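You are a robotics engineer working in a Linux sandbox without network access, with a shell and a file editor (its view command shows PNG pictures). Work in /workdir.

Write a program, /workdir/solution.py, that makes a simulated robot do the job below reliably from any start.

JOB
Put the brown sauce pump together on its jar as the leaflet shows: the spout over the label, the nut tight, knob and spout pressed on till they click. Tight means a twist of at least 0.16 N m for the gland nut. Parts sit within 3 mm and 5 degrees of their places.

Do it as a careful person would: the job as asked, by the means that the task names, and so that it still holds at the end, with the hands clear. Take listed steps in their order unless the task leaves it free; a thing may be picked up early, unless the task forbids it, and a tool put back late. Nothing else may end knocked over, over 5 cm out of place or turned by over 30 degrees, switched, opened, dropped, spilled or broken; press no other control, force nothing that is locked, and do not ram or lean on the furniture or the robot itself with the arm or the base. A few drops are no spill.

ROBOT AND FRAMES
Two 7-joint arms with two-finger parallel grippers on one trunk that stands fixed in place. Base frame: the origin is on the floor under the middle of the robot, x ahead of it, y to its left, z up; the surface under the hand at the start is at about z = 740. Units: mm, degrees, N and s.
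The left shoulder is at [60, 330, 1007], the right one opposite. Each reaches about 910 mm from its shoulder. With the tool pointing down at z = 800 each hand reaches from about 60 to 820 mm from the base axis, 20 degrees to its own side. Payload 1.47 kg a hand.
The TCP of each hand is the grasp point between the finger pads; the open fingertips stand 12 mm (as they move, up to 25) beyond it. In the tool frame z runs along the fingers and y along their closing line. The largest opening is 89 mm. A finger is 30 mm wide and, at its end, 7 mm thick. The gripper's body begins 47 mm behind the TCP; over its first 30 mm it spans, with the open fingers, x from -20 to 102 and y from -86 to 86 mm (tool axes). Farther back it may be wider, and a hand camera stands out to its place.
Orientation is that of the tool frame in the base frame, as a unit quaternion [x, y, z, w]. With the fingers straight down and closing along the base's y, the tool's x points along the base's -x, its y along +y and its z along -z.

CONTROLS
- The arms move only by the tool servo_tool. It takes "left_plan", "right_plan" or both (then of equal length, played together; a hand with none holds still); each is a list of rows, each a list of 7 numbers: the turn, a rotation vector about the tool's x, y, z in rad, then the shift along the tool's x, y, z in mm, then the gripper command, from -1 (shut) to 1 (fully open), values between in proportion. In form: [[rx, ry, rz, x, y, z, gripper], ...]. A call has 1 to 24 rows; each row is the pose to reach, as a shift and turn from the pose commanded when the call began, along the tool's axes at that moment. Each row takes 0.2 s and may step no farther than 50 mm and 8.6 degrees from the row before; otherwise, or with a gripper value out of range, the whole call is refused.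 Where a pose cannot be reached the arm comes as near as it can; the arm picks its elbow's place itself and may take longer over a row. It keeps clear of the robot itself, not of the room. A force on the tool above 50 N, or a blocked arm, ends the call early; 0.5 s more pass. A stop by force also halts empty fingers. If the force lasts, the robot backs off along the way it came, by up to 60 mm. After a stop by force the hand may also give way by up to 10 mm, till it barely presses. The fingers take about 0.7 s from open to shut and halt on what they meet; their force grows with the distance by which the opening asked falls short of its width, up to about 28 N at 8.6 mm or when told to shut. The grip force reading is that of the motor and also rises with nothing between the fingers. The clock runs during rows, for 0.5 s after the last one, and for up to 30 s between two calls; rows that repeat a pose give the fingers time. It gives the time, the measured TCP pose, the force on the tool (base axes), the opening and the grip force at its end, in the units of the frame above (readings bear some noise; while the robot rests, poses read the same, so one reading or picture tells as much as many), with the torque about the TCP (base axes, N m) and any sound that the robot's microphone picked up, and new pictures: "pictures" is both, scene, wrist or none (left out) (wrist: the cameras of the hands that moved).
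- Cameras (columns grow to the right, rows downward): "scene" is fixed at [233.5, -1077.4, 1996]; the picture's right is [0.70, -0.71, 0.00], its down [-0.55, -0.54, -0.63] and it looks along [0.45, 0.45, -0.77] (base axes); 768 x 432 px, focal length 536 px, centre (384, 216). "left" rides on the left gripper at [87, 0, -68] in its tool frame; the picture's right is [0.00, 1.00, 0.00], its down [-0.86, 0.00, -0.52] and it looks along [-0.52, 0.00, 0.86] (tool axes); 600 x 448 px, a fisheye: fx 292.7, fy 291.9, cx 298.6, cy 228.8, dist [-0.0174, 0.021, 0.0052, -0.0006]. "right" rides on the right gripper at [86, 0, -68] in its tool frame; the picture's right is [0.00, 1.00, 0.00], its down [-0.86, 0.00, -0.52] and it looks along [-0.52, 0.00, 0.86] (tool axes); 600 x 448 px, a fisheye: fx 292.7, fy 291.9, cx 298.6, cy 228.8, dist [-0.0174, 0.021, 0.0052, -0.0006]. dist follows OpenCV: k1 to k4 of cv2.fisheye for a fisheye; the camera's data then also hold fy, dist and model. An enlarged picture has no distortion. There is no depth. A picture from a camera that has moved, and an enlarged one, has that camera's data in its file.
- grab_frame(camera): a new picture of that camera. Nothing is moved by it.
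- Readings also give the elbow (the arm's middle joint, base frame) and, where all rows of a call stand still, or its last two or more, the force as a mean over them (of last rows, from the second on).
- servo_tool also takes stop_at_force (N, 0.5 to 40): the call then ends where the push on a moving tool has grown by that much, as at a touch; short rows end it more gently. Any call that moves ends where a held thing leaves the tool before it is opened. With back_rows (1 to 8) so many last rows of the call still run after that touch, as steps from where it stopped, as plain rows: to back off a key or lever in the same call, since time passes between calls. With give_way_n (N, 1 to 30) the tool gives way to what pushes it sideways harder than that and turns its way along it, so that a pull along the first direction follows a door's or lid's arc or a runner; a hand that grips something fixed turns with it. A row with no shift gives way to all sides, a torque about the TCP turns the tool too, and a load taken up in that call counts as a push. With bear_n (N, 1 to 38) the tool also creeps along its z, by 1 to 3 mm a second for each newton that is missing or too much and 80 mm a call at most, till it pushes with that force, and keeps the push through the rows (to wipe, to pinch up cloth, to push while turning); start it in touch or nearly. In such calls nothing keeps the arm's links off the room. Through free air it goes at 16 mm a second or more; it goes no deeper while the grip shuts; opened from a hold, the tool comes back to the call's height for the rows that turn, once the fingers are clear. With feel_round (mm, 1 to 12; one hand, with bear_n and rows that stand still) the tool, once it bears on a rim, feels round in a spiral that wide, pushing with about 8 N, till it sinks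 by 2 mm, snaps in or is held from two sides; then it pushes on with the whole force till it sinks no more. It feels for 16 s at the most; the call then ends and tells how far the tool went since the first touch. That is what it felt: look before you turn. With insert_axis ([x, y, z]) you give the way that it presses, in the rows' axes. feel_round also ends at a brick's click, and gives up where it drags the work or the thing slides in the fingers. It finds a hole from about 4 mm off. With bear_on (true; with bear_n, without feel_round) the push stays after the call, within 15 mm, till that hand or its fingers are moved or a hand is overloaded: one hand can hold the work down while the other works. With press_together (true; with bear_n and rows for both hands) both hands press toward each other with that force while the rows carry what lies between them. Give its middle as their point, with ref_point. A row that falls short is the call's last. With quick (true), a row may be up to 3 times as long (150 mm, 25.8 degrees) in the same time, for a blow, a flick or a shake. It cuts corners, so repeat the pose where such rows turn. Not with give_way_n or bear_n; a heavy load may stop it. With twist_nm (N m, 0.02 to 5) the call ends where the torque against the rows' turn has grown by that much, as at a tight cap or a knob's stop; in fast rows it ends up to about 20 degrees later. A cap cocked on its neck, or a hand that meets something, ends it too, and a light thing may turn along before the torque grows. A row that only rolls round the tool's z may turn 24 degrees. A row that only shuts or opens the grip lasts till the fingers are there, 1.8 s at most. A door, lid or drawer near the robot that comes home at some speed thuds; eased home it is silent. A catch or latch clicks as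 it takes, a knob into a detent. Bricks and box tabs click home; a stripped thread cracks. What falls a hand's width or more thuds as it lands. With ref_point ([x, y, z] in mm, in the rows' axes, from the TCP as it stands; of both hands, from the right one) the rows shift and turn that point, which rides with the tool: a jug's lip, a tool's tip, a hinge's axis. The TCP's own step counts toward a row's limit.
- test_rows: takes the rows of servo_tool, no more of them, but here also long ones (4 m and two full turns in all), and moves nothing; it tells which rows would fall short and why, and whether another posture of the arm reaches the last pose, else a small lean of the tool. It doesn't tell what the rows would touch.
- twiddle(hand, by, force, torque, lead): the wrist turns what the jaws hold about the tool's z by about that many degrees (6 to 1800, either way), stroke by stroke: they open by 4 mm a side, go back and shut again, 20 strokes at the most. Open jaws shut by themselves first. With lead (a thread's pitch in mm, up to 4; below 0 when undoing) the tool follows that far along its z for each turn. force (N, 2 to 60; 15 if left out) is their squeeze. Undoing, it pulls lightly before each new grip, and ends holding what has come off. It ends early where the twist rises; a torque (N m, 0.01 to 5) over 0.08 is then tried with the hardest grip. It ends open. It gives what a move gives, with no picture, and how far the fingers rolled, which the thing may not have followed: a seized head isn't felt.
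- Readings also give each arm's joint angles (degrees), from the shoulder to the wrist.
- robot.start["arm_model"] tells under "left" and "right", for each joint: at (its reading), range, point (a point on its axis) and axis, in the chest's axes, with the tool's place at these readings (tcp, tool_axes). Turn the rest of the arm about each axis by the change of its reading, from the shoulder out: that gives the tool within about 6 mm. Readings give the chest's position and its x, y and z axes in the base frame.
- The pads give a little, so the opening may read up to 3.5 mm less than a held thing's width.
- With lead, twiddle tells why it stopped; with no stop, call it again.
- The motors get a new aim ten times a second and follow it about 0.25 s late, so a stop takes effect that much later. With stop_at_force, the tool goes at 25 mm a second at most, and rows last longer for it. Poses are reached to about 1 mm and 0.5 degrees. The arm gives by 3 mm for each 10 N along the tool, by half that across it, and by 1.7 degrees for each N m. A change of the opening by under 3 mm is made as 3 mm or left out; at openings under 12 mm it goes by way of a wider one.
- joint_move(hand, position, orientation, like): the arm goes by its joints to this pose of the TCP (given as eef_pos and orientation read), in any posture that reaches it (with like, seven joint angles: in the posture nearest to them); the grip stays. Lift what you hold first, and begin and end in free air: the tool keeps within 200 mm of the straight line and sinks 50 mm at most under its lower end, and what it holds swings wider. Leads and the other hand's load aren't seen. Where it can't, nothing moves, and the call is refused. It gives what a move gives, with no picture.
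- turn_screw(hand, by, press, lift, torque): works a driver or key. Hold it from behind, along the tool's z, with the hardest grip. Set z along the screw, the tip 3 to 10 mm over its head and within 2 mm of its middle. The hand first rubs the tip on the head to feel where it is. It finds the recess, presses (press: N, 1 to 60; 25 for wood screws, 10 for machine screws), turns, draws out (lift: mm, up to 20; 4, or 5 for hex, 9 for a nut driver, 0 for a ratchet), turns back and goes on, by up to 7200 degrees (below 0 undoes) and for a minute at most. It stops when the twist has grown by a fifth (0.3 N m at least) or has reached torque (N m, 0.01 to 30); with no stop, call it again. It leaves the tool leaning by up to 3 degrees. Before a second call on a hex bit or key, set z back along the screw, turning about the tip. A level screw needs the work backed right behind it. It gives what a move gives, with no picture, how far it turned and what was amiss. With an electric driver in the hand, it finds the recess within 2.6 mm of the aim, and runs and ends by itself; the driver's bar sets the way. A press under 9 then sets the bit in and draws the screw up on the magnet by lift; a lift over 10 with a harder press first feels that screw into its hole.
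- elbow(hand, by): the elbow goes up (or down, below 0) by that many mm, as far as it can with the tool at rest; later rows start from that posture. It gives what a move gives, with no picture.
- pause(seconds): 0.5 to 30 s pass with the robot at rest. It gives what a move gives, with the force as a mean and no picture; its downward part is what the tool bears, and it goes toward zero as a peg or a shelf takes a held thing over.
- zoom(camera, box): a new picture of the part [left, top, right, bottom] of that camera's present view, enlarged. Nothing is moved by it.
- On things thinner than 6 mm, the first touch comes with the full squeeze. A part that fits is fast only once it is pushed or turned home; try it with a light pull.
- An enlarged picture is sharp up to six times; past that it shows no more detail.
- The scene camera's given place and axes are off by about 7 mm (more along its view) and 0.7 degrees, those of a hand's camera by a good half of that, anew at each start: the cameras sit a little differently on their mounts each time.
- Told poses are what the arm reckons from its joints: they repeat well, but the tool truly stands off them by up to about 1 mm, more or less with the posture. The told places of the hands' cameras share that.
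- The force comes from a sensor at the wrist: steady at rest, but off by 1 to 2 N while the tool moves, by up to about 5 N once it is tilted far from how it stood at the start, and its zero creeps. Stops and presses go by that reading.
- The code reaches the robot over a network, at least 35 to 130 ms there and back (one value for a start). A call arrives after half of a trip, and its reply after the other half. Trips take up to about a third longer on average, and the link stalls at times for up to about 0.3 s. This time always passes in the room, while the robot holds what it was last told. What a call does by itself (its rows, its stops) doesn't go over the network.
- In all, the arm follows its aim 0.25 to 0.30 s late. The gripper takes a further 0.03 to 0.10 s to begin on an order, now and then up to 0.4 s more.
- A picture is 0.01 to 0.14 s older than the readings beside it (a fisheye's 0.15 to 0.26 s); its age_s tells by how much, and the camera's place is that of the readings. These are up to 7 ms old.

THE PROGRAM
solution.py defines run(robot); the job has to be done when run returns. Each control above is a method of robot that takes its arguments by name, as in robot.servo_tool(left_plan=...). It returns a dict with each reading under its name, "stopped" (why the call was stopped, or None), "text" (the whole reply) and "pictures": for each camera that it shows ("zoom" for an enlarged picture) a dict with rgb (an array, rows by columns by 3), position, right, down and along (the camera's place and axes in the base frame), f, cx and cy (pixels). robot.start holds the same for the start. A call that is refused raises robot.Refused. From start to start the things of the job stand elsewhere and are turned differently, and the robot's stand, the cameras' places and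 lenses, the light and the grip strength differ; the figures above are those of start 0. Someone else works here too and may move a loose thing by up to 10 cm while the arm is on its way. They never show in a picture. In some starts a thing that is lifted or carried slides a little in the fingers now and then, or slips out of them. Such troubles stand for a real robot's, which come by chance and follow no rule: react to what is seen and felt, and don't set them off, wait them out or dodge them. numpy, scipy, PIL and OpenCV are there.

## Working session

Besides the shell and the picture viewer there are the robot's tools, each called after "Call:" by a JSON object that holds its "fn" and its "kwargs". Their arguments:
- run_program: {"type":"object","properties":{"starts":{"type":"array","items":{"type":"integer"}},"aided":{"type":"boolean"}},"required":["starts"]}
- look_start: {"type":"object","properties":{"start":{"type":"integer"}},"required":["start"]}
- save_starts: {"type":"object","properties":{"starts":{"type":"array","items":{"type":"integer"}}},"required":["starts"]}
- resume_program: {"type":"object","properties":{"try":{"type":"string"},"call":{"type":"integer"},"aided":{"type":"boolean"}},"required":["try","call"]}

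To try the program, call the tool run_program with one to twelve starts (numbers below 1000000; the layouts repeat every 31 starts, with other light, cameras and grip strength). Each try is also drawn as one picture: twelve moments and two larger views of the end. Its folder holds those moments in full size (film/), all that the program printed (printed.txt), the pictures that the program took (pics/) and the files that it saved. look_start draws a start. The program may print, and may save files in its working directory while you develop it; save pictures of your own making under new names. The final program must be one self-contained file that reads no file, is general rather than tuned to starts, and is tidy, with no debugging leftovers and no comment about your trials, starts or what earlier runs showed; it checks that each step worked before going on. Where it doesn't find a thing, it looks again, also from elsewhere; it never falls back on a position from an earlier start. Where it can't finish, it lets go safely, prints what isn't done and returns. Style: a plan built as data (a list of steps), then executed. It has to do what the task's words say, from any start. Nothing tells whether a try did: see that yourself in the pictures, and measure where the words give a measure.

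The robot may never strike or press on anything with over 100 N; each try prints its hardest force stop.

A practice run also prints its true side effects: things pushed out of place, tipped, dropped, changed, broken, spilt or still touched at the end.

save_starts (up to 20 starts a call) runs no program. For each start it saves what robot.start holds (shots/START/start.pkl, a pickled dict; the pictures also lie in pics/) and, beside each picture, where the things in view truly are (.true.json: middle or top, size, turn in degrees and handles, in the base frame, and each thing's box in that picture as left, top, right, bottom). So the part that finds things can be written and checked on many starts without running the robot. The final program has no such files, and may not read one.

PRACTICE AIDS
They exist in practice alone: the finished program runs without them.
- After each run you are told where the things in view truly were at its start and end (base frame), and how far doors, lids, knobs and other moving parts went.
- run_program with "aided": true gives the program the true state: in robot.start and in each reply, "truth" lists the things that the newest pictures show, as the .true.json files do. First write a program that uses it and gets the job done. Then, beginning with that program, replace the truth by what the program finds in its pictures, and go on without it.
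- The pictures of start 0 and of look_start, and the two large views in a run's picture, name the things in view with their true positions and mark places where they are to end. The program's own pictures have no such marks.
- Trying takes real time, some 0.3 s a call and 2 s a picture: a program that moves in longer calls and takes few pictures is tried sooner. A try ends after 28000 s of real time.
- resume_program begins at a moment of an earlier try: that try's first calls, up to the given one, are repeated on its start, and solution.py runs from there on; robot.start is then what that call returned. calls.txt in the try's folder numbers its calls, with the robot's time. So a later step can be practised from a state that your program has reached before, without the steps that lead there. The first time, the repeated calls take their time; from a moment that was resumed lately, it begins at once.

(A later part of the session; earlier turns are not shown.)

```bash
cd /workdir && sed -n 1,400p dev/d_job.py
```

```text
# ---------------------------------------------------------------- the job

WORK_SPOT = np.array([395.0, 35.0, TABLE])
JAR_YAW = -90.0  # the label faces the robot
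ENTERED = 4.5    # a part that has come this far past a rim is inside it
ATTEMPTS = 6

# The offsets by which a part feels round for its opening. The aim is least sure along the camera's view, which is x.
PROBES = sorted((np.array([0.6 * (i + j % 2 / 2), 0.52 * j, 0]) for i in range(-4, 5) for j in range(-3, 4)),
                key=lambda offset: np.hypot(offset[0], 1.6 * offset[1]))[:25]


@dataclass(frozen=True)
class Fitting:
    """How a part goes in. Points are those of its foot, in the frame of the host that is named with them."""

    part: Thing
    gates: tuple        # (host, point) for each rim that it has to pass, from the top down
    drop: float = 0.0   # how far above its seat it is let go
    click: bool = False
    sighting: tuple = (0, 0, 45)  # from the first gate to where it is held for aiming


class Job:
    def __init__(self, robot):
        self.robot = robot
        self.left, self.right = Hand(robot, "left"), Hand(robot, "right")
        self.poses = {}    # where each thing was last known to be
        self.astray = {}   # the parts that may lie anyhow, with the point at which they were let go or lost
        self.built = []    # the jar and what has been put on it
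        self.depth = None  # the x of the table's near edge and of the leaflet's foot
        self.setbacks = 0  # in the present step; choices vary more with each

    # ---- room to move

    def others(self, hand):
        """Points all over the known things that a hand does not hold."""
        return np.vstack([pose(thing.points) for thing, pose in self.poses.items() if thing is not hand.part])

    def skyline(self, hand, *poses):
        """The height at which a hand, with what it holds, passes over everything."""
        return max(self.others(hand)[:, 2].max(), 860.0) + 22.0 + max(hand.hang(pose) for pose in poses)

    def floor(self, points):
        """The height of the table, board or lid under each point."""
        levels = np.full(len(points), TABLE)
        for thing in (PEG_BOARD, DRYING_BOARD, *self.built[1:2]):
            pose, plate = self.poses[thing], thing.shapes[0]
            levels[plate.outside(pose.inverse()(points)) < 1.5] = pose.p[2] + plate.top
        return levels

    def room(self, points, *ignored):
        """The least distance from the points to the known things and to the leaflet, which leans away."""
        gaps = [(self.depth[1] + (points[:, 2] - TABLE) / 3 - points[:, 0]).min()]
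        for thing, pose in self.poses.items():
            if thing not in ignored:
                gaps.append(thing.gap(pose.inverse()(points)).min())
        return min(gaps)

    def low_route(self, hand, target):
        """The way for a held part: rising no sooner and no farther than the things on the way ask for."""
        things, own = self.others(hand), hand.points
        things = things[things[:, 2] > TABLE + 22]
        line, route, height = hand.line(hand.aim, target, 20, 10), [], hand.aim.p[2]
        for here, ahead in zip([hand.aim] + line, line):
            offsets = own @ ahead.R.T
            radii, distances = np.hypot(*offsets[:, :2].T), np.hypot(*(things - here.p)[:, :2].T)
            order = np.argsort(distances)
            tops = np.maximum.accumulate(np.r_[TABLE + 20, things[order, 2]])[np.searchsorted(distances[order], radii + 35)]
            needed = (tops - offsets[:, 2] + 15 + 0.2 * np.minimum(radii, 100)).max()
            if needed > height:
                route += [hand.within_reach(here.shifted(UP * (z - here.p[2]))) for z in (height, needed)]
                height = needed
        return route + [hand.raised(target, height)]

    def travel(self, hand, target):
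        """Goes up, across, and down to the target."""
        if hand.part:
            hand.move(*self.low_route(hand, target), target)
        else:
            height = max(self.skyline(hand, hand.aim, target), min(hand.aim.p[2], target.p[2]))
            hand.move(hand.raised(hand.aim, height), hand.raised(target, height), target)

    def park(self, hand):
        place = hand.above([380, 400 * hand.side], 1050)
        if hand.aim.distance(place) > 10:
            self.travel(hand, place)
        if hand.twisted:
            with suppress(self.robot.Refused):
                hand.unwind(place)

    def partner(self, hand):
        return self.right if hand is self.left else self.left

    def take_turn(self, hand):
        """Gives one hand the room."""
        self.park(self.partner(hand))
        if hand.twisted:
            self.park(hand)
        return hand

    def hand_for(self, point):
        return self.take_turn(self.left if point[1] > 60 else self.right)

    def hover(self, hand, pose):
        """Goes to a pose for looking, or as much higher as the things below ask for."""
        pose = hand.within_reach(pose)
        while self.room(pose(hand.outline(hand.opening)), hand.part) < 15:
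            pose = hand.within_reach(pose.shifted(10 * UP))
        self.travel(hand, pose)

    # ---- finding things

    def screens(self, thing, hand=None):
        """What may hide a thing from a hand's camera."""
        others = [(other.shapes, self.poses[other]) for other in self.built if other is not thing]
        return others + ([(hand.part.shapes, hand.pose * hand.hold)] if hand and hand.part else [])

    def note(self, thing, pose):
        """Records a thing's pose; what rides on it goes along."""
        riders = [part for part, (board, _) in HOMES.items() if board is thing and part not in self.built]
        if thing in self.built[:2]:
            riders = self.built
        change = pose * self.poses[thing].inverse()
        for rider in riders:
            self.poses[rider] = change * self.poses[rider]
        self.poses[thing] = pose
        self.astray.pop(thing, None)

    def recognise(self, hand, thing, guess):
        """The pose of a thing near the guess, from a close look where the hand stands; None if it isn't there."""
        view = hand.look(guess([0, 0, thing.height / 2]), max(thing.radius, thing.height / 2) + 25)
        screens = self.screens(thing, hand)
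        yaws = np.arange(-8, 9, 2) if thing.period else [0]
        slack = hand.doubt + [2, 2, 1 if thing.radius > 50 else 0, thing.wobble, thing.wobble, 2 if thing.period else 0]
        fits = [fit_edges(thing.shapes, pose, [view], slack, (2.2 if thing.period else 1.6) + hand.doubt[2] / 3, screens)
                for _, pose in sweep(thing, view, guess.turned(yaws), 20, 1.5 if thing.period else 1.0, 2, screens)]
        fits = [fit for fit in fits if fit.support >= thing.support and not thing.belied(fit.pose, view)]
        best = max(fits, key=lambda fit: fit.support - 0.02 * min(apart(fit.pose.p, guess.p), 5), default=None)
        return best.pose if best else None

    def inspect(self, hand, thing, guess):
        yaw = guess.yaw - 90 if thing is SPOUT else hand.easy_yaw(guess.p)
        height = max(guess.p[2] + thing.height + 80, 885, self.skyline(hand, pointing_down(guess.p)) if hand.part else 0)
        self.hover(hand, pointing_down([*guess.p[:2], height], yaw) * Pose([-20, 0, 0]))
        return self.recognise(hand, thing, guess)

    def candidates(self, hand, thing):
        """Likely poses of a thing: where it was, and then what views of the surroundings suggest."""
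        yield self.poses[thing]
        for shift in ([-40, 0, 0], [-40, 90 * hand.side, 0], [-120, -50 * hand.side, 0]):
            last = self.poses[thing]
            self.hover(hand, hand.above(last.p + shift, 1060))
            view = hand.look()
            yaws = np.arange(-45, 46, 4) if thing.period else [0]
            for _, pose in sweep(thing, view, last.turned(yaws), 140, np.clip(thing.radius / 10, 1.5, 5), 2, self.screens(thing, hand)):
                yield pose

    def find(self, hand, thing):
        for guess in self.candidates(hand, thing):
            pose = self.inspect(hand, thing, guess)
            if pose:
                self.note(thing, pose)
                return pose
        raise Setback(f"the {thing.name} is not to be seen")

    def survey(self):
        """Finds the boards, the jar and the barrel from above."""
        shift = np.r_[np.random.uniform(-40, 40, 2), 0] if self.poses else np.zeros(3)
        views = {}
        for hand, y in ((self.left, 330), (self.right, -160)):
            hand.opening = hand.FULL_OPENING
            hand.unwind(pointing_down(shift + [500, y, 1130], 10 * hand.side))
            views[hand] = hand.look()
        board_yaws = np.arange(-135, -44, 3)
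        self.poses = {}
        for thing, hands, middle, radius, yaws, step in (
                (DRYING_BOARD, [self.left], [640, 310], 200, board_yaws, 6),
                (PEG_BOARD, [self.right], [630, -160], 200, board_yaws, 6),
                (JAR, [self.left, self.right], [630, 80], 200, np.arange(0, 180, 5), 5),
                (BARREL, [self.left], [470, 400], 230, [0], 2.5)):
            found = [result for hand in hands for result in sweep(thing, views[hand], Pose([*middle, TABLE]).turned(yaws), radius, step, 1)]
            if not found:
                raise Setback(f"the {thing.name} is not to be seen")
            self.poses[thing] = max(found, key=lambda result: result[0])[1]
        for part, (board, home) in HOMES.items():
            self.poses[part] = self.poses[board] * home
        self.depth = self.poses[DRYING_BOARD].p[0] + np.array([-430.0, 175.0])

    def true_camera(self, thing):
        """Measures how a camera sits on its hand, by looking at a round thing from five sides."""
        hand = self.hand_for(self.poses[thing].p)
        hand.opening = hand.FULL_OPENING
        told, level = hand.mount, self.poses[thing].p[2]
        start = self.poses[thing] = upright([*self.find(hand, thing).p[:2], level])
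        top = UP * thing.height
        views, spots, x = [], [], np.zeros(8)

        def residuals(x):
            misses = [(view.pixels(start.p + top + [*x[6:], 0], told.nudged(x[:6])) - spot)
                      * np.linalg.norm(view.eye - start.p - top) / view.lens["f"] for view, spot in zip(views, spots)]
            return np.r_[np.concatenate(misses) / 0.4, x[:6] / MOUNT_SLACK]

        for turned, height, sideways in ((0, 140, 0), (0, 40, 0), (90, 100, 60), (180, 140, 0), (180, 40, 0)):
            place = start.shifted([*x[6:], 0])
            tool = pointing_down(place.p + top + UP * height, hand.easy_yaw(place.p) + turned * hand.side)
            hand.move(hand.within_reach(tool * Pose([0, sideways, 0])))
            view = hand.look(place.p + top, 40)
            view.mount = told.nudged(x[:6])
            found = sweep(thing, view, [place], 22, 1.0, 1)
            if not found:
                raise Setback(f"the {thing.name} is no longer in its place")
            views.append(view)
            spots.append(view.pixels(found[0][1].p + top))
            x = least_squares(residuals, x).x
        views[0].mount = told.nudged(x[:6])
        fit = fit_edges(thing.shapes, start.shifted([*x[6:], 0]), views, [2, 2, 0, 0, 0, 0], 1.2, mount_slack=MOUNT_SLACK)
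        if fit.support < thing.support or np.abs(residuals(x)[:-6]).max() > 5:
            raise Setback(f"the views of the {thing.name} don't agree")
        hand.mount, hand.doubt, self.poses[thing] = views[0].mount, np.zeros(6), fit.pose

    # ---- parts that are not where they were

    def overview(self, point):
        hand = self.hand_for(point)
        hand.opening = hand.FULL_OPENING
        self.hover(hand, hand.above(point, 1050))
        return hand.look()

    def see_board(self, board):
        """Measures anew where a board lies."""
        last = self.poses[board]
        view = self.overview(last.p)
        for _, pose in sweep(board, view, last.turned(range(-45, 46, 3)), 120, 5, 1):
            fit = fit_edges(board.shapes, pose, [view], [5, 5, 0, 0, 0, 3], 6)
            if fit.support > board.support:
                self.note(board, fit.pose)

    def leads(self, view, part):
        """Where a view shows something that is not accounted for and might be the part, the likeliest first."""
        for thing, pose in self.poses.items():
            if thing is not part:
                view.discount(pose(thing.points), 3)
                view.discount(pose(thing.marks), 9)
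        span = np.arange(-220, 221, 4.0)
        grid = np.array([[x, y, 0] for x in span for y in span]) + [*view.eye[:2], 0]
        grid = grid[(max(self.depth[0], 210) < grid[:, 0]) & (grid[:, 0] < self.depth[1])]
        grid[:, 2] = self.floor(grid)
        jar = self.poses[JAR].inverse()
        grid = grid[view.sees(grid) & ~hidden(JAR.shapes, jar(grid), jar(view.eye))]
        strengths, leads = view.sample(view.corners(), view.pixels(grid))[:, 0], []
        for _ in range(5):
            k = strengths.argmax()
            slope = (view.eye - grid[k]) * [1, 1, 0] / (view.eye - grid[k])[2]
            rests = [pose.shifted(slope * (pose(part.middle) - grid[k])[2])
                     for tilt in part.rests for pose in part.resting(grid[k], tilt)]
            for score, pose in sweep(part, view, rests, part.size + 4, np.clip(part.size / 15, 1.5, 4), 1):
                leads.append((score * strengths[k], pose(part.middle)))
            strengths[np.linalg.norm(grid - grid[k], axis=1) < max(part.size, 20)] = 0
        return sorted(leads, key=lambda lead: -lead[0])

    def identify(self, part, point, views, expected):
        """The pose of a part near a point, however it lies, from close views; None if it isn't there."""
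        levels = np.unique(self.floor(point + np.vstack([ring(0.7 * part.size, 0), [0, 0, 0]])))
        screens, spin, options = self.screens(part), 0 if part is BALL else 6, []

        def refine(pose, views, rise, lean, reach=2.5):
            return fit_edges(part.shapes, pose, views, [3, 3, rise, lean, lean, spin], reach, screens, part.middle)

        for order in (views, views[::-1]):
            starts = [pose for pose in expected if apart(pose(part.middle), point) < 25 and order is views]
            for level, tilt in product(levels, part.rests):
                rests = part.resting(np.r_[point[:2], level], tilt)
                found = sweep(part, order[0], rests, 20, max(part.size / 45, 1.5), 3 if rests[1:] else 2, screens)
                starts += [pose for _, pose in found]
            for pose in starts:
                options.append((0.0, refine(pose, views, 0, 0)))
                if part is not BALL:
                    fit = refine(refine(refine(pose, order[:1], 1, 6).pose, order[:2], 6, 6, 3.0).pose, views, 6, 6)
                    points = fit.pose(part.points)
                    options.append((0.05 + 0.01 * min(abs((points[:, 2] - self.floor(points)).min()), 10), fit))
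        for _, fit in sorted(options, key=lambda option: option[1].count * (0.3 + option[0] - option[1].support)):
            seated = part.mismatch(fit.pose, self.seat(part)) < 8  # its host's edges look much like its own there
            needed = part.support * (1.05 if seated else 0.55 if part is SPRING else 0.78)
            unhidden = sum(len(shown_edges(part.shapes, fit.pose, view, 1.5)[0]) for view in views)
            if fit.support > needed and (seated or fit.count > 0.45 * unhidden) and not all(part.belied(fit.pose, view) for view in views):
                return fit.pose
        return None

    def examine(self, part, point, expected):
        """Looks for a part near a point from four sides."""
        hand = self.hand_for(point)
        hand.opening = hand.FULL_OPENING
        views = []
        for turned in (0, 20, 80, 100):
            tool = pointing_down(point + UP * (95 + 0.6 * part.height), hand.easy_yaw(point) + turned * hand.side)
            self.hover(hand, tool * Pose([-20, 0, 0]))
            views.append(hand.look(point, part.size + 25))
        return self.identify(part, point, views, expected)

    def places_to_try(self, part, start, expected):
        """Where a part may have got to from a point: a place that it fits into, or whatever views of the table suggest."""
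        if part in self.astray:
            yield from (pose(part.middle) for pose in expected if apart(pose(part.middle), start) < 30)
        weaker = []
        for station in [start] + sorted(product((380, 600), (-330, -110, 130, 380)), key=lambda s: apart(s, start)):
            leads = self.leads(self.overview(station[:2] + np.random.uniform(-8, 8, 2) * self.setbacks), part)
            yield from (point for merit, point in leads[:2] if merit > 0.1)
            weaker += leads
        yield from (point for _, point in sorted(weaker, key=lambda lead: -lead[0])[:16])

    def search(self, part):
        """Finds a part that has fallen or has been moved."""
        start = self.astray.get(part, self.poses[part].p)
        expected, tried = [self.poses[part], self.seat(part)], []
        if part in SUNK and self.lies_in_barrel(self.hand_for(self.seat(part).p), part):
            return self.seat(part)
        for point in self.places_to_try(part, start, expected):
            if all(apart(point, other) > 12 for other in tried):
                tried.append(point)
                with suppress(Setback):
                    if pose := self.examine(part, point, expected):
                        return pose
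        raise Setback(f"the {part.name} is not to be seen")

    def locate(self, part):
        """Looks for a loose part: where it was, where its board has got to, and then everywhere."""
        def in_place():
            hand = self.hand_for(self.poses[part].p)
            hand.opening = part.opening
            return self.inspect(hand, part, self.poses[part])

        pose = None if part in self.astray else in_place()
        if not pose:
            for board in (DRYING_BOARD, PEG_BOARD):
                self.see_board(board)
            self.find(self.hand_for(self.poses[JAR].p), self.base)
            pose = None if part in self.astray else in_place()
        self.note(part, pose or self.search(part))
        return self.poses[part]

    # ---- the jar

    def jar_route(self, jar):
        """The poses by which the jar slides out from between the boards, to a spot where it can be turned."""
        rim = JAR.shapes[0].outline(10.0)[0] @ jar.R.T
        spots = [WORK_SPOT + [x, y, 0] for x in range(-20, 41, 10) for y in range(-80, 121, 10)]
        spot = max(spots, key=lambda p: min(self.room(p[None], JAR) - JAR.radius, 25) - 0.1 * apart(p, WORK_SPOT))
        bends = [(jar.p + spot) / 2 + [x, y, 0] for x in (-30, 0, 30) for y in range(-90, 91, 15)]

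        def merit(bend):
            way = np.r_[np.linspace(jar.p, bend, 8)[1:], np.linspace(bend, spot, 8)]
            return min(self.room((way[:, None] + rim).reshape(-1, 3), JAR), 15) - 0.02 * apart(bend, (jar.p + spot) / 2)

        return [Pose(p, jar.R) for p in (max(bends, key=merit), spot)]

    def slide_jar(self, route, spins):
        """Takes the jar by a wall, slides it along the route and turns it by one of the spins."""
        jar, options = self.poses[JAR], []
        for hand in (self.left, self.right):
            for wall, yaw in (([50, 0], 90), ([-50, 0], 90), ([0, 65], 0), ([0, -65], 0)):
                for grip in (jar * pointing_down([*wall, 90], yaw + flip) for flip in (0, 180)):
                    for spin in spins:
                        swept = hand.bearing(route[-1].p) - hand.bearing(jar.p)
                        extent = max(abs(hand.winding(grip) + turned) for turned in (0, -swept, spin - swept))
                        merit = min(hand.reach_left(grip), 60) - 0.05 * extent - 3 * max(extent - 125, 0)
                        options.append((merit, hand, jar.inverse() * grip, spin))
        _, hand, grip, spin = max(options, key=lambda option: option[0])
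        self.take_turn(hand)
        hand.opening = 30
        jar = self.find(hand, JAR)
        self.close_on(hand, JAR, jar * grip, 40)
        way = [pose * grip for pose in (jar, *route)]
        way += [route[-1].nudged([0, 0, 0, 0, 0, spin * share]) * grip for share in np.linspace(0, 1, 13)[1:]]
        hand.move(*(pose.shifted(UP) for pose in way), step=15, swing=5)
        self.let_go(hand, 40)

    def shows_label(self, hand):
        """Whether the label is on the jar's side toward the robot."""
        jar = self.poses[JAR]
        self.hover(hand, hand.above(jar([0, -95, 0]), TABLE + 160))
        view = hand.look(jar([0, -67, 50]), 70)

        def brightness(xs, zs):
            return view.brightness(jar([[x, -67.3, z] for x in xs for z in zs]))

        return brightness(range(-25, 26, 5), range(35, 66, 5)) < 0.7 * brightness(range(-35, 36, 5), (10, 14, 82, 86))

    def bring_jar(self):
        """Stands the jar where both hands reach it, with its label toward the robot."""
        for _ in range(6):
            hand = self.hand_for(self.poses[JAR].p)
            hand.opening = hand.FULL_OPENING
            jar = self.find(hand, JAR)
            spin = wrap(JAR_YAW - jar.yaw, 180)
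            jar = self.poses[JAR] = upright(jar.p, JAR_YAW - spin)
            route = self.jar_route(jar)
            if apart(jar.p, route[-1].p) > 25 or abs(spin) > 10:
```

```bash
cd /workdir && sed -n 400,760p dev/d_job.py
```

```text
            if apart(jar.p, route[-1].p) > 25 or abs(spin) > 10:
                self.slide_jar(route, [spin])
                continue
            labelled = self.shows_label(hand)
            if self.find(hand, JAR).distance(jar) > 6:
                continue
            if labelled:
                self.built = [JAR]
                return
            self.slide_jar(route[-1:], [spin + 180, spin - 180])
        raise Setback("the jar does not stand with its label to the front")

    # ---- taking and letting go

    def ease(self, hand, part, tool):
        """How well a hand can take a part at a pose: within its reach, and clear of the other things."""
        outline = np.vstack([tool(hand.outline(part.opening)), tool(hand.outline(part.width))])
        room = self.room(outline, part, PEG_BOARD, DRYING_BOARD, LID)
        sunk = max((self.floor(outline) + 1 - outline[:, 2]).max(), 0)
        across = (-hand.side * tool([[0, 0, 0], [0, 0, -247]])[:, 1]).max()  # toward the other arm
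        return (3 * min(hand.reach_left(tool.shifted(35 * UP)), 12) + 2 * min(room, 10) + 8 * min(room - 1, 0) - 8 * sunk
                - 3 * max(abs(hand.winding(tool)) - 145, 0) - 3 * max(across - 170, 0) + np.random.uniform(0, 3 * self.setbacks))

    def best_grip(self, hand, part):
        """The tool's pose for taking a standing part by its top, leaning only as far as the reach asks for."""
        pose, options = self.poses[part], []
        tips = pose(part.tips)
        for turned, along in product([0] if part is SPOUT else range(0, 281, 20), (0, -9, 9)):
            yaw = -90 if part is SPOUT else hand.easy_yaw(tips) + turned * hand.side - pose.yaw
            for lean in sorted(range(-27, 28, 3), key=abs):
                tool = pose * leaning(part.tips, yaw, lean) * Pose([along, 0, -fingertip(part.width)])
                tool = tool.shifted(UP * 15 * abs(np.sin(np.radians(lean))))
                options.append((self.ease(hand, part, tool) - 0.3 * abs(lean) - 0.03 * turned - 2 * abs(along), tool))
                if hand.reach_left(tool.shifted(35 * UP)) > 12:
                    break
        return max(options, key=lambda option: option[0])[1]

    def righting_lean(self, hand, part, tool, hold):
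        """The lean that stands a held part up, or else lays it from its head on its side, or else leaves it as it is."""
        present = np.degrees(np.arctan2(tool.R[2, 0], -tool.R[2, 2]))
        wanted = np.degrees(np.arctan2(hold.R[0, 2], -hold.R[2, 2]))
        if not hand.suits(part, hold):
            return present
        if hand.LEANS[0] <= wanted <= hand.LEANS[1]:
            return wanted
        return hand.LEANS[1] if abs(wrap(wanted - present)) > 135 else present

    def side_grip(self, part):
        """The hand and pose for taking a fallen part, so that leaning the hand stands it up or comes nearest to that."""
        pose, options = self.poses[part], []
        turns = range(0, 360, 30) if pose.tilt > 165 else (0, 180)
        for hand, turned, lean, along in product((self.left, self.right), turns, range(-28, 29, 7), (-7, 0, 6, 11)):
            tool = leaning(pose([0, 0, part.waist]), pose.heading + turned, lean) * Pose([-along, 0, 10 - fingertip(part.width)])
            fingers = tool(hand.outline(part.width))
            short = np.clip((self.floor(fingers) + 1.5 - fingers[:, 2]).max() / np.cos(np.radians(lean)), 0, 8)
            tool = tool * Pose([0, 0, -short])
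            hold = tool.inverse() * pose
            tilt = (leaning([0, 0, 0], 0, self.righting_lean(hand, part, tool, hold)) * hold).tilt
            merit = -0.4 * tilt - 6 * max(short - 5, 0) - 0.4 * abs(along) - 0.1 * abs(lean) + 0.02 * hand.side * pose.p[1]
            options.append((merit + self.ease(hand, part, tool), hand, tool))
        return max(options, key=lambda option: option[0])[1:]

    def close_on(self, hand, thing, grip, height):
        """Comes down on a thing from this height and shuts the fingers on it."""
        self.hover(hand, grip.shifted(UP * height))
        if not hand.move(hand.within_reach(grip.shifted(UP * height)), grip.shifted(2 * UP), step=5, stop_at_force=5):
            raise Setback(f"the fingers met something above the {thing.name}")
        hand.settle(grip)
        opening = hand.opening
        hand.open_to(0)
        if not thing.width - 4 < hand.width < thing.width + 10:
            hand.open_to(opening)
            raise Setback(f"the fingers missed the {thing.name}")
        hand.part, hand.hold = thing, hand.pose.inverse() * self.poses[thing]

    def pick(self, part):
        """Takes a part, first standing it up if it has fallen over. Gives the hand, or None if it is in its seat."""
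        for _ in range(6):
            pose = self.locate(part)
            if part.mismatch(pose, self.seat(part)) < 2.5:
                return None
            self.astray[part] = pose(part.middle)  # until it is in its seat
            if pose.tilt < FALLEN:
                hand = self.hand_for(pose.p)
                hand.opening = part.opening
                self.close_on(hand, part, self.best_grip(hand, part), part.height - part.tips[2] + 17)
                hand.shift(pose.R @ UP * 30, step=8)
                return hand
            hand, grip = self.side_grip(part)
            self.take_turn(hand).opening = part.opening
            self.close_on(hand, part, grip, 45)
            if part is SPOUT and self.righting_lean(hand, part, grip, hand.hold) > 45:  # it can't stand on the table
                return hand
            self.set_down(hand)
        raise Setback(f"the {part.name} does not stay on its feet")

    def let_go(self, hand, way):
        """Opens the fingers and draws them back."""
        part = hand.part
        self.poses[part], hand.part = hand.pose * hand.hold, None
        hand.open_to(part.opening)
        hand.move(hand.within_reach(hand.aim * Pose([0, 0, -way])), step=15)

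    def free_spot(self, hand):
        """The tool's pose for putting the held part on the table: standing if the hold allows it, else handy to take again."""
        part, options = hand.part, []
        lean = self.righting_lean(hand, part, hand.aim, hand.hold)
        if hand.suits(part, hand.hold):
            taker, spots = hand, product(range(340, 461, 30), range(130 * hand.side, 421 * hand.side, 30 * hand.side))
        else:
            taker, spots = self.partner(hand), product(range(500, 621, 30), range(-80, 161, 30))
        for spot, yaw in product(spots, [90 * hand.side] if lean > 30 else range(0, 360, 30)):
            tool = leaning([*spot, TABLE], yaw, lean)
            tool = tool.shifted(UP * hand.hang(tool))
            pose = tool * hand.hold
            awkward = abs(wrap((pose.heading if pose.tilt > FALLEN else yaw) - taker.easy_yaw(spot)))
            room = min(self.room(tool(hand.points), part), spot[0] - self.depth[0] - 30, 70)
            options.append((room + self.ease(hand, part, tool.shifted(5 * UP)) - 0.2 * awkward - 0.05 * abs(spot[1]), tool))
        return max(options, key=lambda option: option[0])[1]

    def set_down(self, hand):
        part, tool = hand.part, self.free_spot(hand)
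        self.travel(hand, Pose(tool.p + 50 * UP, turn([0, 0, tool.yaw - hand.aim.yaw]) @ hand.aim.R))
        self.travel(hand, tool.shifted(50 * UP))
        if hand.move(tool.shifted(4 * UP), step=3, stop_at_force=8):
            hand.move(tool.shifted(-8 * UP), step=1.2, stop_at_force=3)
        self.astray[part] = (hand.pose * hand.hold)(part.middle)
        self.let_go(hand, 50)

    # ---- putting a part in

    @property
    def base(self):
        """What the work is measured from: the jar, or the lid once that is on."""
        return self.built[:2][-1]

    def seat(self, part):
        host, seat = SEATS[part]
        return self.poses[host] * seat

    def tool_for(self, hand, foot):
        """The tool's pose that holds the part upright with its foot at a point, turned as the jar is."""
        if hand.part.period:
            return upright(foot, self.poses[self.base].yaw) * hand.hold.inverse()
        return upright(foot, hand.easy_yaw(foot) - hand.hold.inverse().yaw) * hand.hold.inverse()

    def see_held(self, hand):
        """Measures how the part sits in the fingers. It is taken to have slid only where the picture says so."""
        part = hand.part
        if part.soft:
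            return
        view = hand.look((hand.pose * hand.hold)(part.middle), part.size + 10)
        view.tool = Pose()
        spin = 1.0 if part.period else 0.0
        lean = 1.0 if part.height > 50 or part.period else 0.0
        pivot = hand.hold.inverse()([0, 0, 15])
        fit = fit_edges(part.shapes, hand.hold, [view], [1, 0.3, 0.03, 0.02, lean, spin], 1.6, pivot=pivot)
        if fit.support < part.support + 0.2:
            for slide, swing in product((0, 4, 8), (0, -5, 5)):
                start = hand.hold.turned_about(pivot, [0, swing, 0]).shifted(-slide * hand.pose.R[2])
                other = fit_edges(part.shapes, start, [view], [2, 0.3, 2, 3 * spin + 0.02, 3, 3 * spin], 3.0, pivot=pivot)
                gain = 0.05 + min(0.03 * part.mismatch(other.pose, fit.pose), 0.1)
                fit = other if other.support > fit.support + gain else fit
        if fit.support < 0.8 * part.support:
            raise Setback(f"the {part.name} does not sit in the fingers as it was taken")
        hand.hold = fit.pose

    def see_host(self, hand, host, point):
        """Measures where the opening of a built part stands."""
        view = hand.look(self.poses[host](point), 32)
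        slack = [0.3, 0.3, 0, 2, 2, 0] if host is PLUNGER else [1, 1, 0, 0, 0, 0]
        fit = fit_edges(host.shapes, self.poses[host], [view], slack, 4.0 if host is PLUNGER else 1.6, self.screens(host, hand))
        self.poses[host] = fit.pose

    def take_aim(self, hand, fitting):
        """Holds the part above its opening, and looks at both."""
        host, point = fitting.gates[0]
        for _ in range(3):
            foot = self.poses[host](point) + np.multiply(fitting.sighting, [1, hand.side, 1])
            self.travel(hand, self.tool_for(hand, foot))
            self.see_held(hand)
            last = self.poses[self.base]
            self.note(self.base, self.recognise(hand, self.base, last) or self.find(hand, self.base))
            if apart(last.p, self.poses[self.base].p) < 8:
                break
        for host, point in fitting.gates:
            if host is not JAR:
                self.see_host(hand, host, point)

    def enter(self, hand, mouth, depth):
        """Feels the held part past a rim, touch by touch. Gives the step from the mouth at which it went in."""
        for offset in PROBES + np.random.uniform(-0.3, 0.3, 3) * [1, 1, 0] * min(self.setbacks, 1):
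            probe = turn([0, 0, hand.aim.yaw]) @ offset * (2 if hand.part is LID else 1)
            tool = self.tool_for(hand, mouth + probe)
            hand.settle(tool.shifted(2.5 * UP), 0.25)
            hand.move(tool.shifted(-depth * UP), step=1.2, stop_at_force=3)
            if tool.p[2] - hand.pose.p[2] > min(ENTERED, depth - 1):
                return probe
            hand.move(tool.shifted(2.5 * UP))
        raise Setback(f"the {hand.part.name} does not go in")

    def press_home(self, hand, limit):
        """Pushes straight down till a click is heard or the push reaches the limit."""
        hand.rest()
        idle = hand.force[2]
        for _ in range(12):
            hand.shift(-2 * UP, step=1.5)
            if hand.heard("snap", "click"):
                return True
            if hand.force[2] - idle > limit:
                break
        return False

    def lies_in_barrel(self, hand, part):
        """Looks straight down the barrel, where the ball and then the spring each darken a wider ring of the floor."""
        barrel = self.poses[BARREL]
        tool = hand.above(barrel.p, barrel.p[2] + BARREL.height + 40)
        self.hover(hand, tool.shifted((barrel.p - tool(hand.mount.p)) * [1, 1, 0]))
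        view = hand.look(barrel(BARREL.middle), 10)
        fit = fit_edges(BARREL.shapes, barrel, [view], [1, 1, 0, 0, 0, 0], 2.2, self.screens(BARREL))
        shades = [view.brightness(fit.pose(ring(radius, 4))) for radius in (part.radius - 1.5, 8.3, 11, 14)]
        return fit.support > BARREL.support and shades[0] < 0.6 * max(shades)

    def confirm(self, hand, part, seat):
        """Looks whether a part sits in its place, and measures it there."""
        if part in SUNK and self.lies_in_barrel(hand, part):
            return self.note(part, seat)
        for turned in () if part in SUNK else (0, 40):
            yaw = hand.easy_yaw(seat.p) + turned * hand.side
            self.hover(hand, pointing_down(seat([0, 0, part.height + 70]), yaw) * Pose([-20, 0, 0]))
            view = hand.look(seat([0, 0, part.height]), part.radius + 25)
            slack = [1, 1, 0.05, part.wobble, part.wobble, 2 if part.period else 0]
            fit = fit_edges(part.shapes, seat, [view], slack, 4.0 if part is PLUNGER else 2.2, self.screens(part, hand))
            if fit.support > 0.9 * part.support and apart(fit.pose.p, seat.p) < 2.8:
                return self.note(part, fit.pose)
        raise Setback(f"the {part.name} does not sit in its place")

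    def insert(self, hand, fitting):
        """Takes the held part past its rims and down to its seat, and lets it go."""
        part = fitting.part
        self.take_aim(hand, fitting)
        seat = self.seat(part)
        end = seat.p[2] + fitting.drop
        for number, (host, point) in enumerate(fitting.gates):
            mouth = self.poses[host](point)
            if not number:
                hand.move(self.tool_for(hand, mouth + 25 * UP))
            if not hand.move(self.tool_for(hand, mouth + 7 * UP), step=4, stop_at_force=4):
                raise Setback(f"the {part.name} has met something on its way")
            foot = mouth + self.enter(hand, mouth, min(mouth[2] - end, 7.0))
        hand.move(self.tool_for(hand, [*foot[:2], end - (0 if fitting.drop else 1.5)]), step=3, stop_at_force=4)
        home = self.press_home(hand, 22) if fitting.click else True
        self.let_go(hand, 40)
        self.astray[part] = seat(part.middle)
        if not home:
            raise Setback(f"the {part.name} has not clicked")
        self.confirm(hand, part, seat)

    def fit(self, fitting):
        hand = self.left if self.left.part else self.right if self.right.part else self.pick(fitting.part)
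        if hand:
            self.insert(hand, fitting)
        self.built.append(fitting.part)

    def tighten(self):
        """Runs the nut down its thread and then pulls it up, pressing on it so that the jar stands still."""
        hand = self.take_turn(self.right)
        hand.opening = NUT.opening
        seat = self.find(hand, LID) * TIGHT_NUT
        self.close_on(hand, NUT, hand.above(seat.p, self.poses[NUT].p[2] + NUT.tips[2] + fingertip(NUT.width)), 60)
        hand.part, hand.opening = None, NUT.opening + 5
        for _ in range(3):
            if hand.read(self.robot.twiddle(hand=hand.name, by=1800, lead=2, torque=0.12), 1.0)["stopped"]:
                break
        tight = False
        for _ in range(4):
            hand.move(hand.above(hand.aim.p, hand.aim.p[2]))
            hand.open_to(0)
            stroke = hand.play([hand.aim * Pose(R=turn([0, 0, 2.5 * k])) for k in range(1, 25)], bear_n=12, twist_nm=TWIST)
            tight = "torque" in (stroke["stopped"] or "") and hand.width > NUT.width - 4
            hand.open_to(NUT.opening)
            if tight:
                break
        hand.shift(70 * UP)
        if not tight:
            raise Setback("the nut does not get tight")
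        self.confirm(hand, NUT, self.find(hand, LID) * TIGHT_NUT)

    def stand_clear(self):
        for hand in (self.left, self.right):
            self.park(hand)

    def recover(self, start_afresh):
        """Makes ready for another attempt. A part that is still held is kept, or put down to be taken anew."""
        for hand in (self.left, self.right):
            hand.rest(1.5)
            if hand.part is JAR:
                self.let_go(hand, 40)
            if hand.part and not hand.emptied and start_afresh:
                with suppress(Setback, self.robot.Refused):
                    self.set_down(hand)
            if hand.emptied:
                self.astray[hand.part], hand.part = (hand.pose * hand.hold)(hand.part.middle), None


TWIST = 0.3  # N m
SUNK = (BALL, SPRING)  # the parts that drop to the bottom of the barrel
TIGHT_NUT = Pose([0, 22, 20])  # in the lid's frame
MOUNT_SLACK = np.array([4, 4, 4, 0.5, 0.5, 0.5])

# Where each part belongs, in the frame of its host.
SEATS = {
    LID: (JAR, Pose([0, 0, 87])),
    SEAL: (LID, Pose([0, 22, 20.3])),
    BARREL: (LID, Pose([0, 22, -69.3])),
    BALL: (BARREL, Pose([0, 0, 4])),
    SPRING: (BARREL, Pose([0, 0, 6.3])),
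    PLUNGER: (BARREL, Pose([0, 0, 66.3])),
    GUIDE: (BARREL, Pose([0, 0, 107.8])),
    NUT: (LID, Pose([0, 22, 26])),
    KNOB: (PLUNGER, Pose([0, 0, 87])),
    SPOUT: (LID, Pose([0, -40, 13.4])),
}

PLAN = [
    ("look over the table", Job.survey),
    ("true the left camera", Job.true_camera, BARREL),
    ("true the right camera", Job.true_camera, GUIDE),
    ("stand the jar ready", Job.bring_jar),
    ("lay the lid on the jar", Job.fit, Fitting(LID, ((JAR, (0, 0, 95)),), sighting=(0, 110, 45))),
    ("put the seal in the neck", Job.fit, Fitting(SEAL, ((LID, (0, 22, 28)),), drop=2.2)),
    ("hang the barrel in the seal", Job.fit, Fitting(BARREL, ((SEAL, (0, 0, 10.5)),))),
    ("drop the ball in the barrel", Job.fit, Fitting(BALL, ((BARREL, (0, 0, 115)),), drop=108.5)),
    ("put the spring in the barrel", Job.fit, Fitting(SPRING, ((BARREL, (0, 0, 115)),), drop=71)),
    ("stand the plunger on the spring", Job.fit, Fitting(PLUNGER, ((BARREL, (0, 0, 115)),))),
    ("slide the guide down the rod", Job.fit, Fitting(GUIDE, ((PLUNGER, (0, 0, 99)), (BARREL, (0, 0, 115))))),
    ("set the nut on the neck", Job.fit, Fitting(NUT, ((PLUNGER, (0, 0, 63)),), sighting=(0, 0, 115))),
    ("tighten the nut", Job.tighten),
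    ("press the knob on", Job.fit, Fitting(KNOB, ((PLUNGER, (0, 0, 99)),), click=True, sighting=(0, 0, 55))),
    ("press the spout in", Job.fit, Fitting(SPOUT, ((LID, (0, -40, 23.8)),), click=True, sighting=(-30, 0, 70))),
    ("take the hands away", Job.stand_clear),
]


def run(robot):
    job = Job(robot)
    for number, (title, action, *arguments) in enumerate(PLAN):
        for job.setbacks in range(ATTEMPTS):
            try:
                action(job, *arguments)
                break
            except (Setback, robot.Refused) as setback:
                print(f"{title}: {setback}")
                with suppress(Setback, robot.Refused):
                    job.recover(start_afresh=job.setbacks % 2 == 1)
        else:
            with suppress(Setback, robot.Refused):
                job.stand_clear()
            print("Not done: " + "; ".join(step[0] for step in PLAN[number:]))
            return
    print("The pump is put together.")
```

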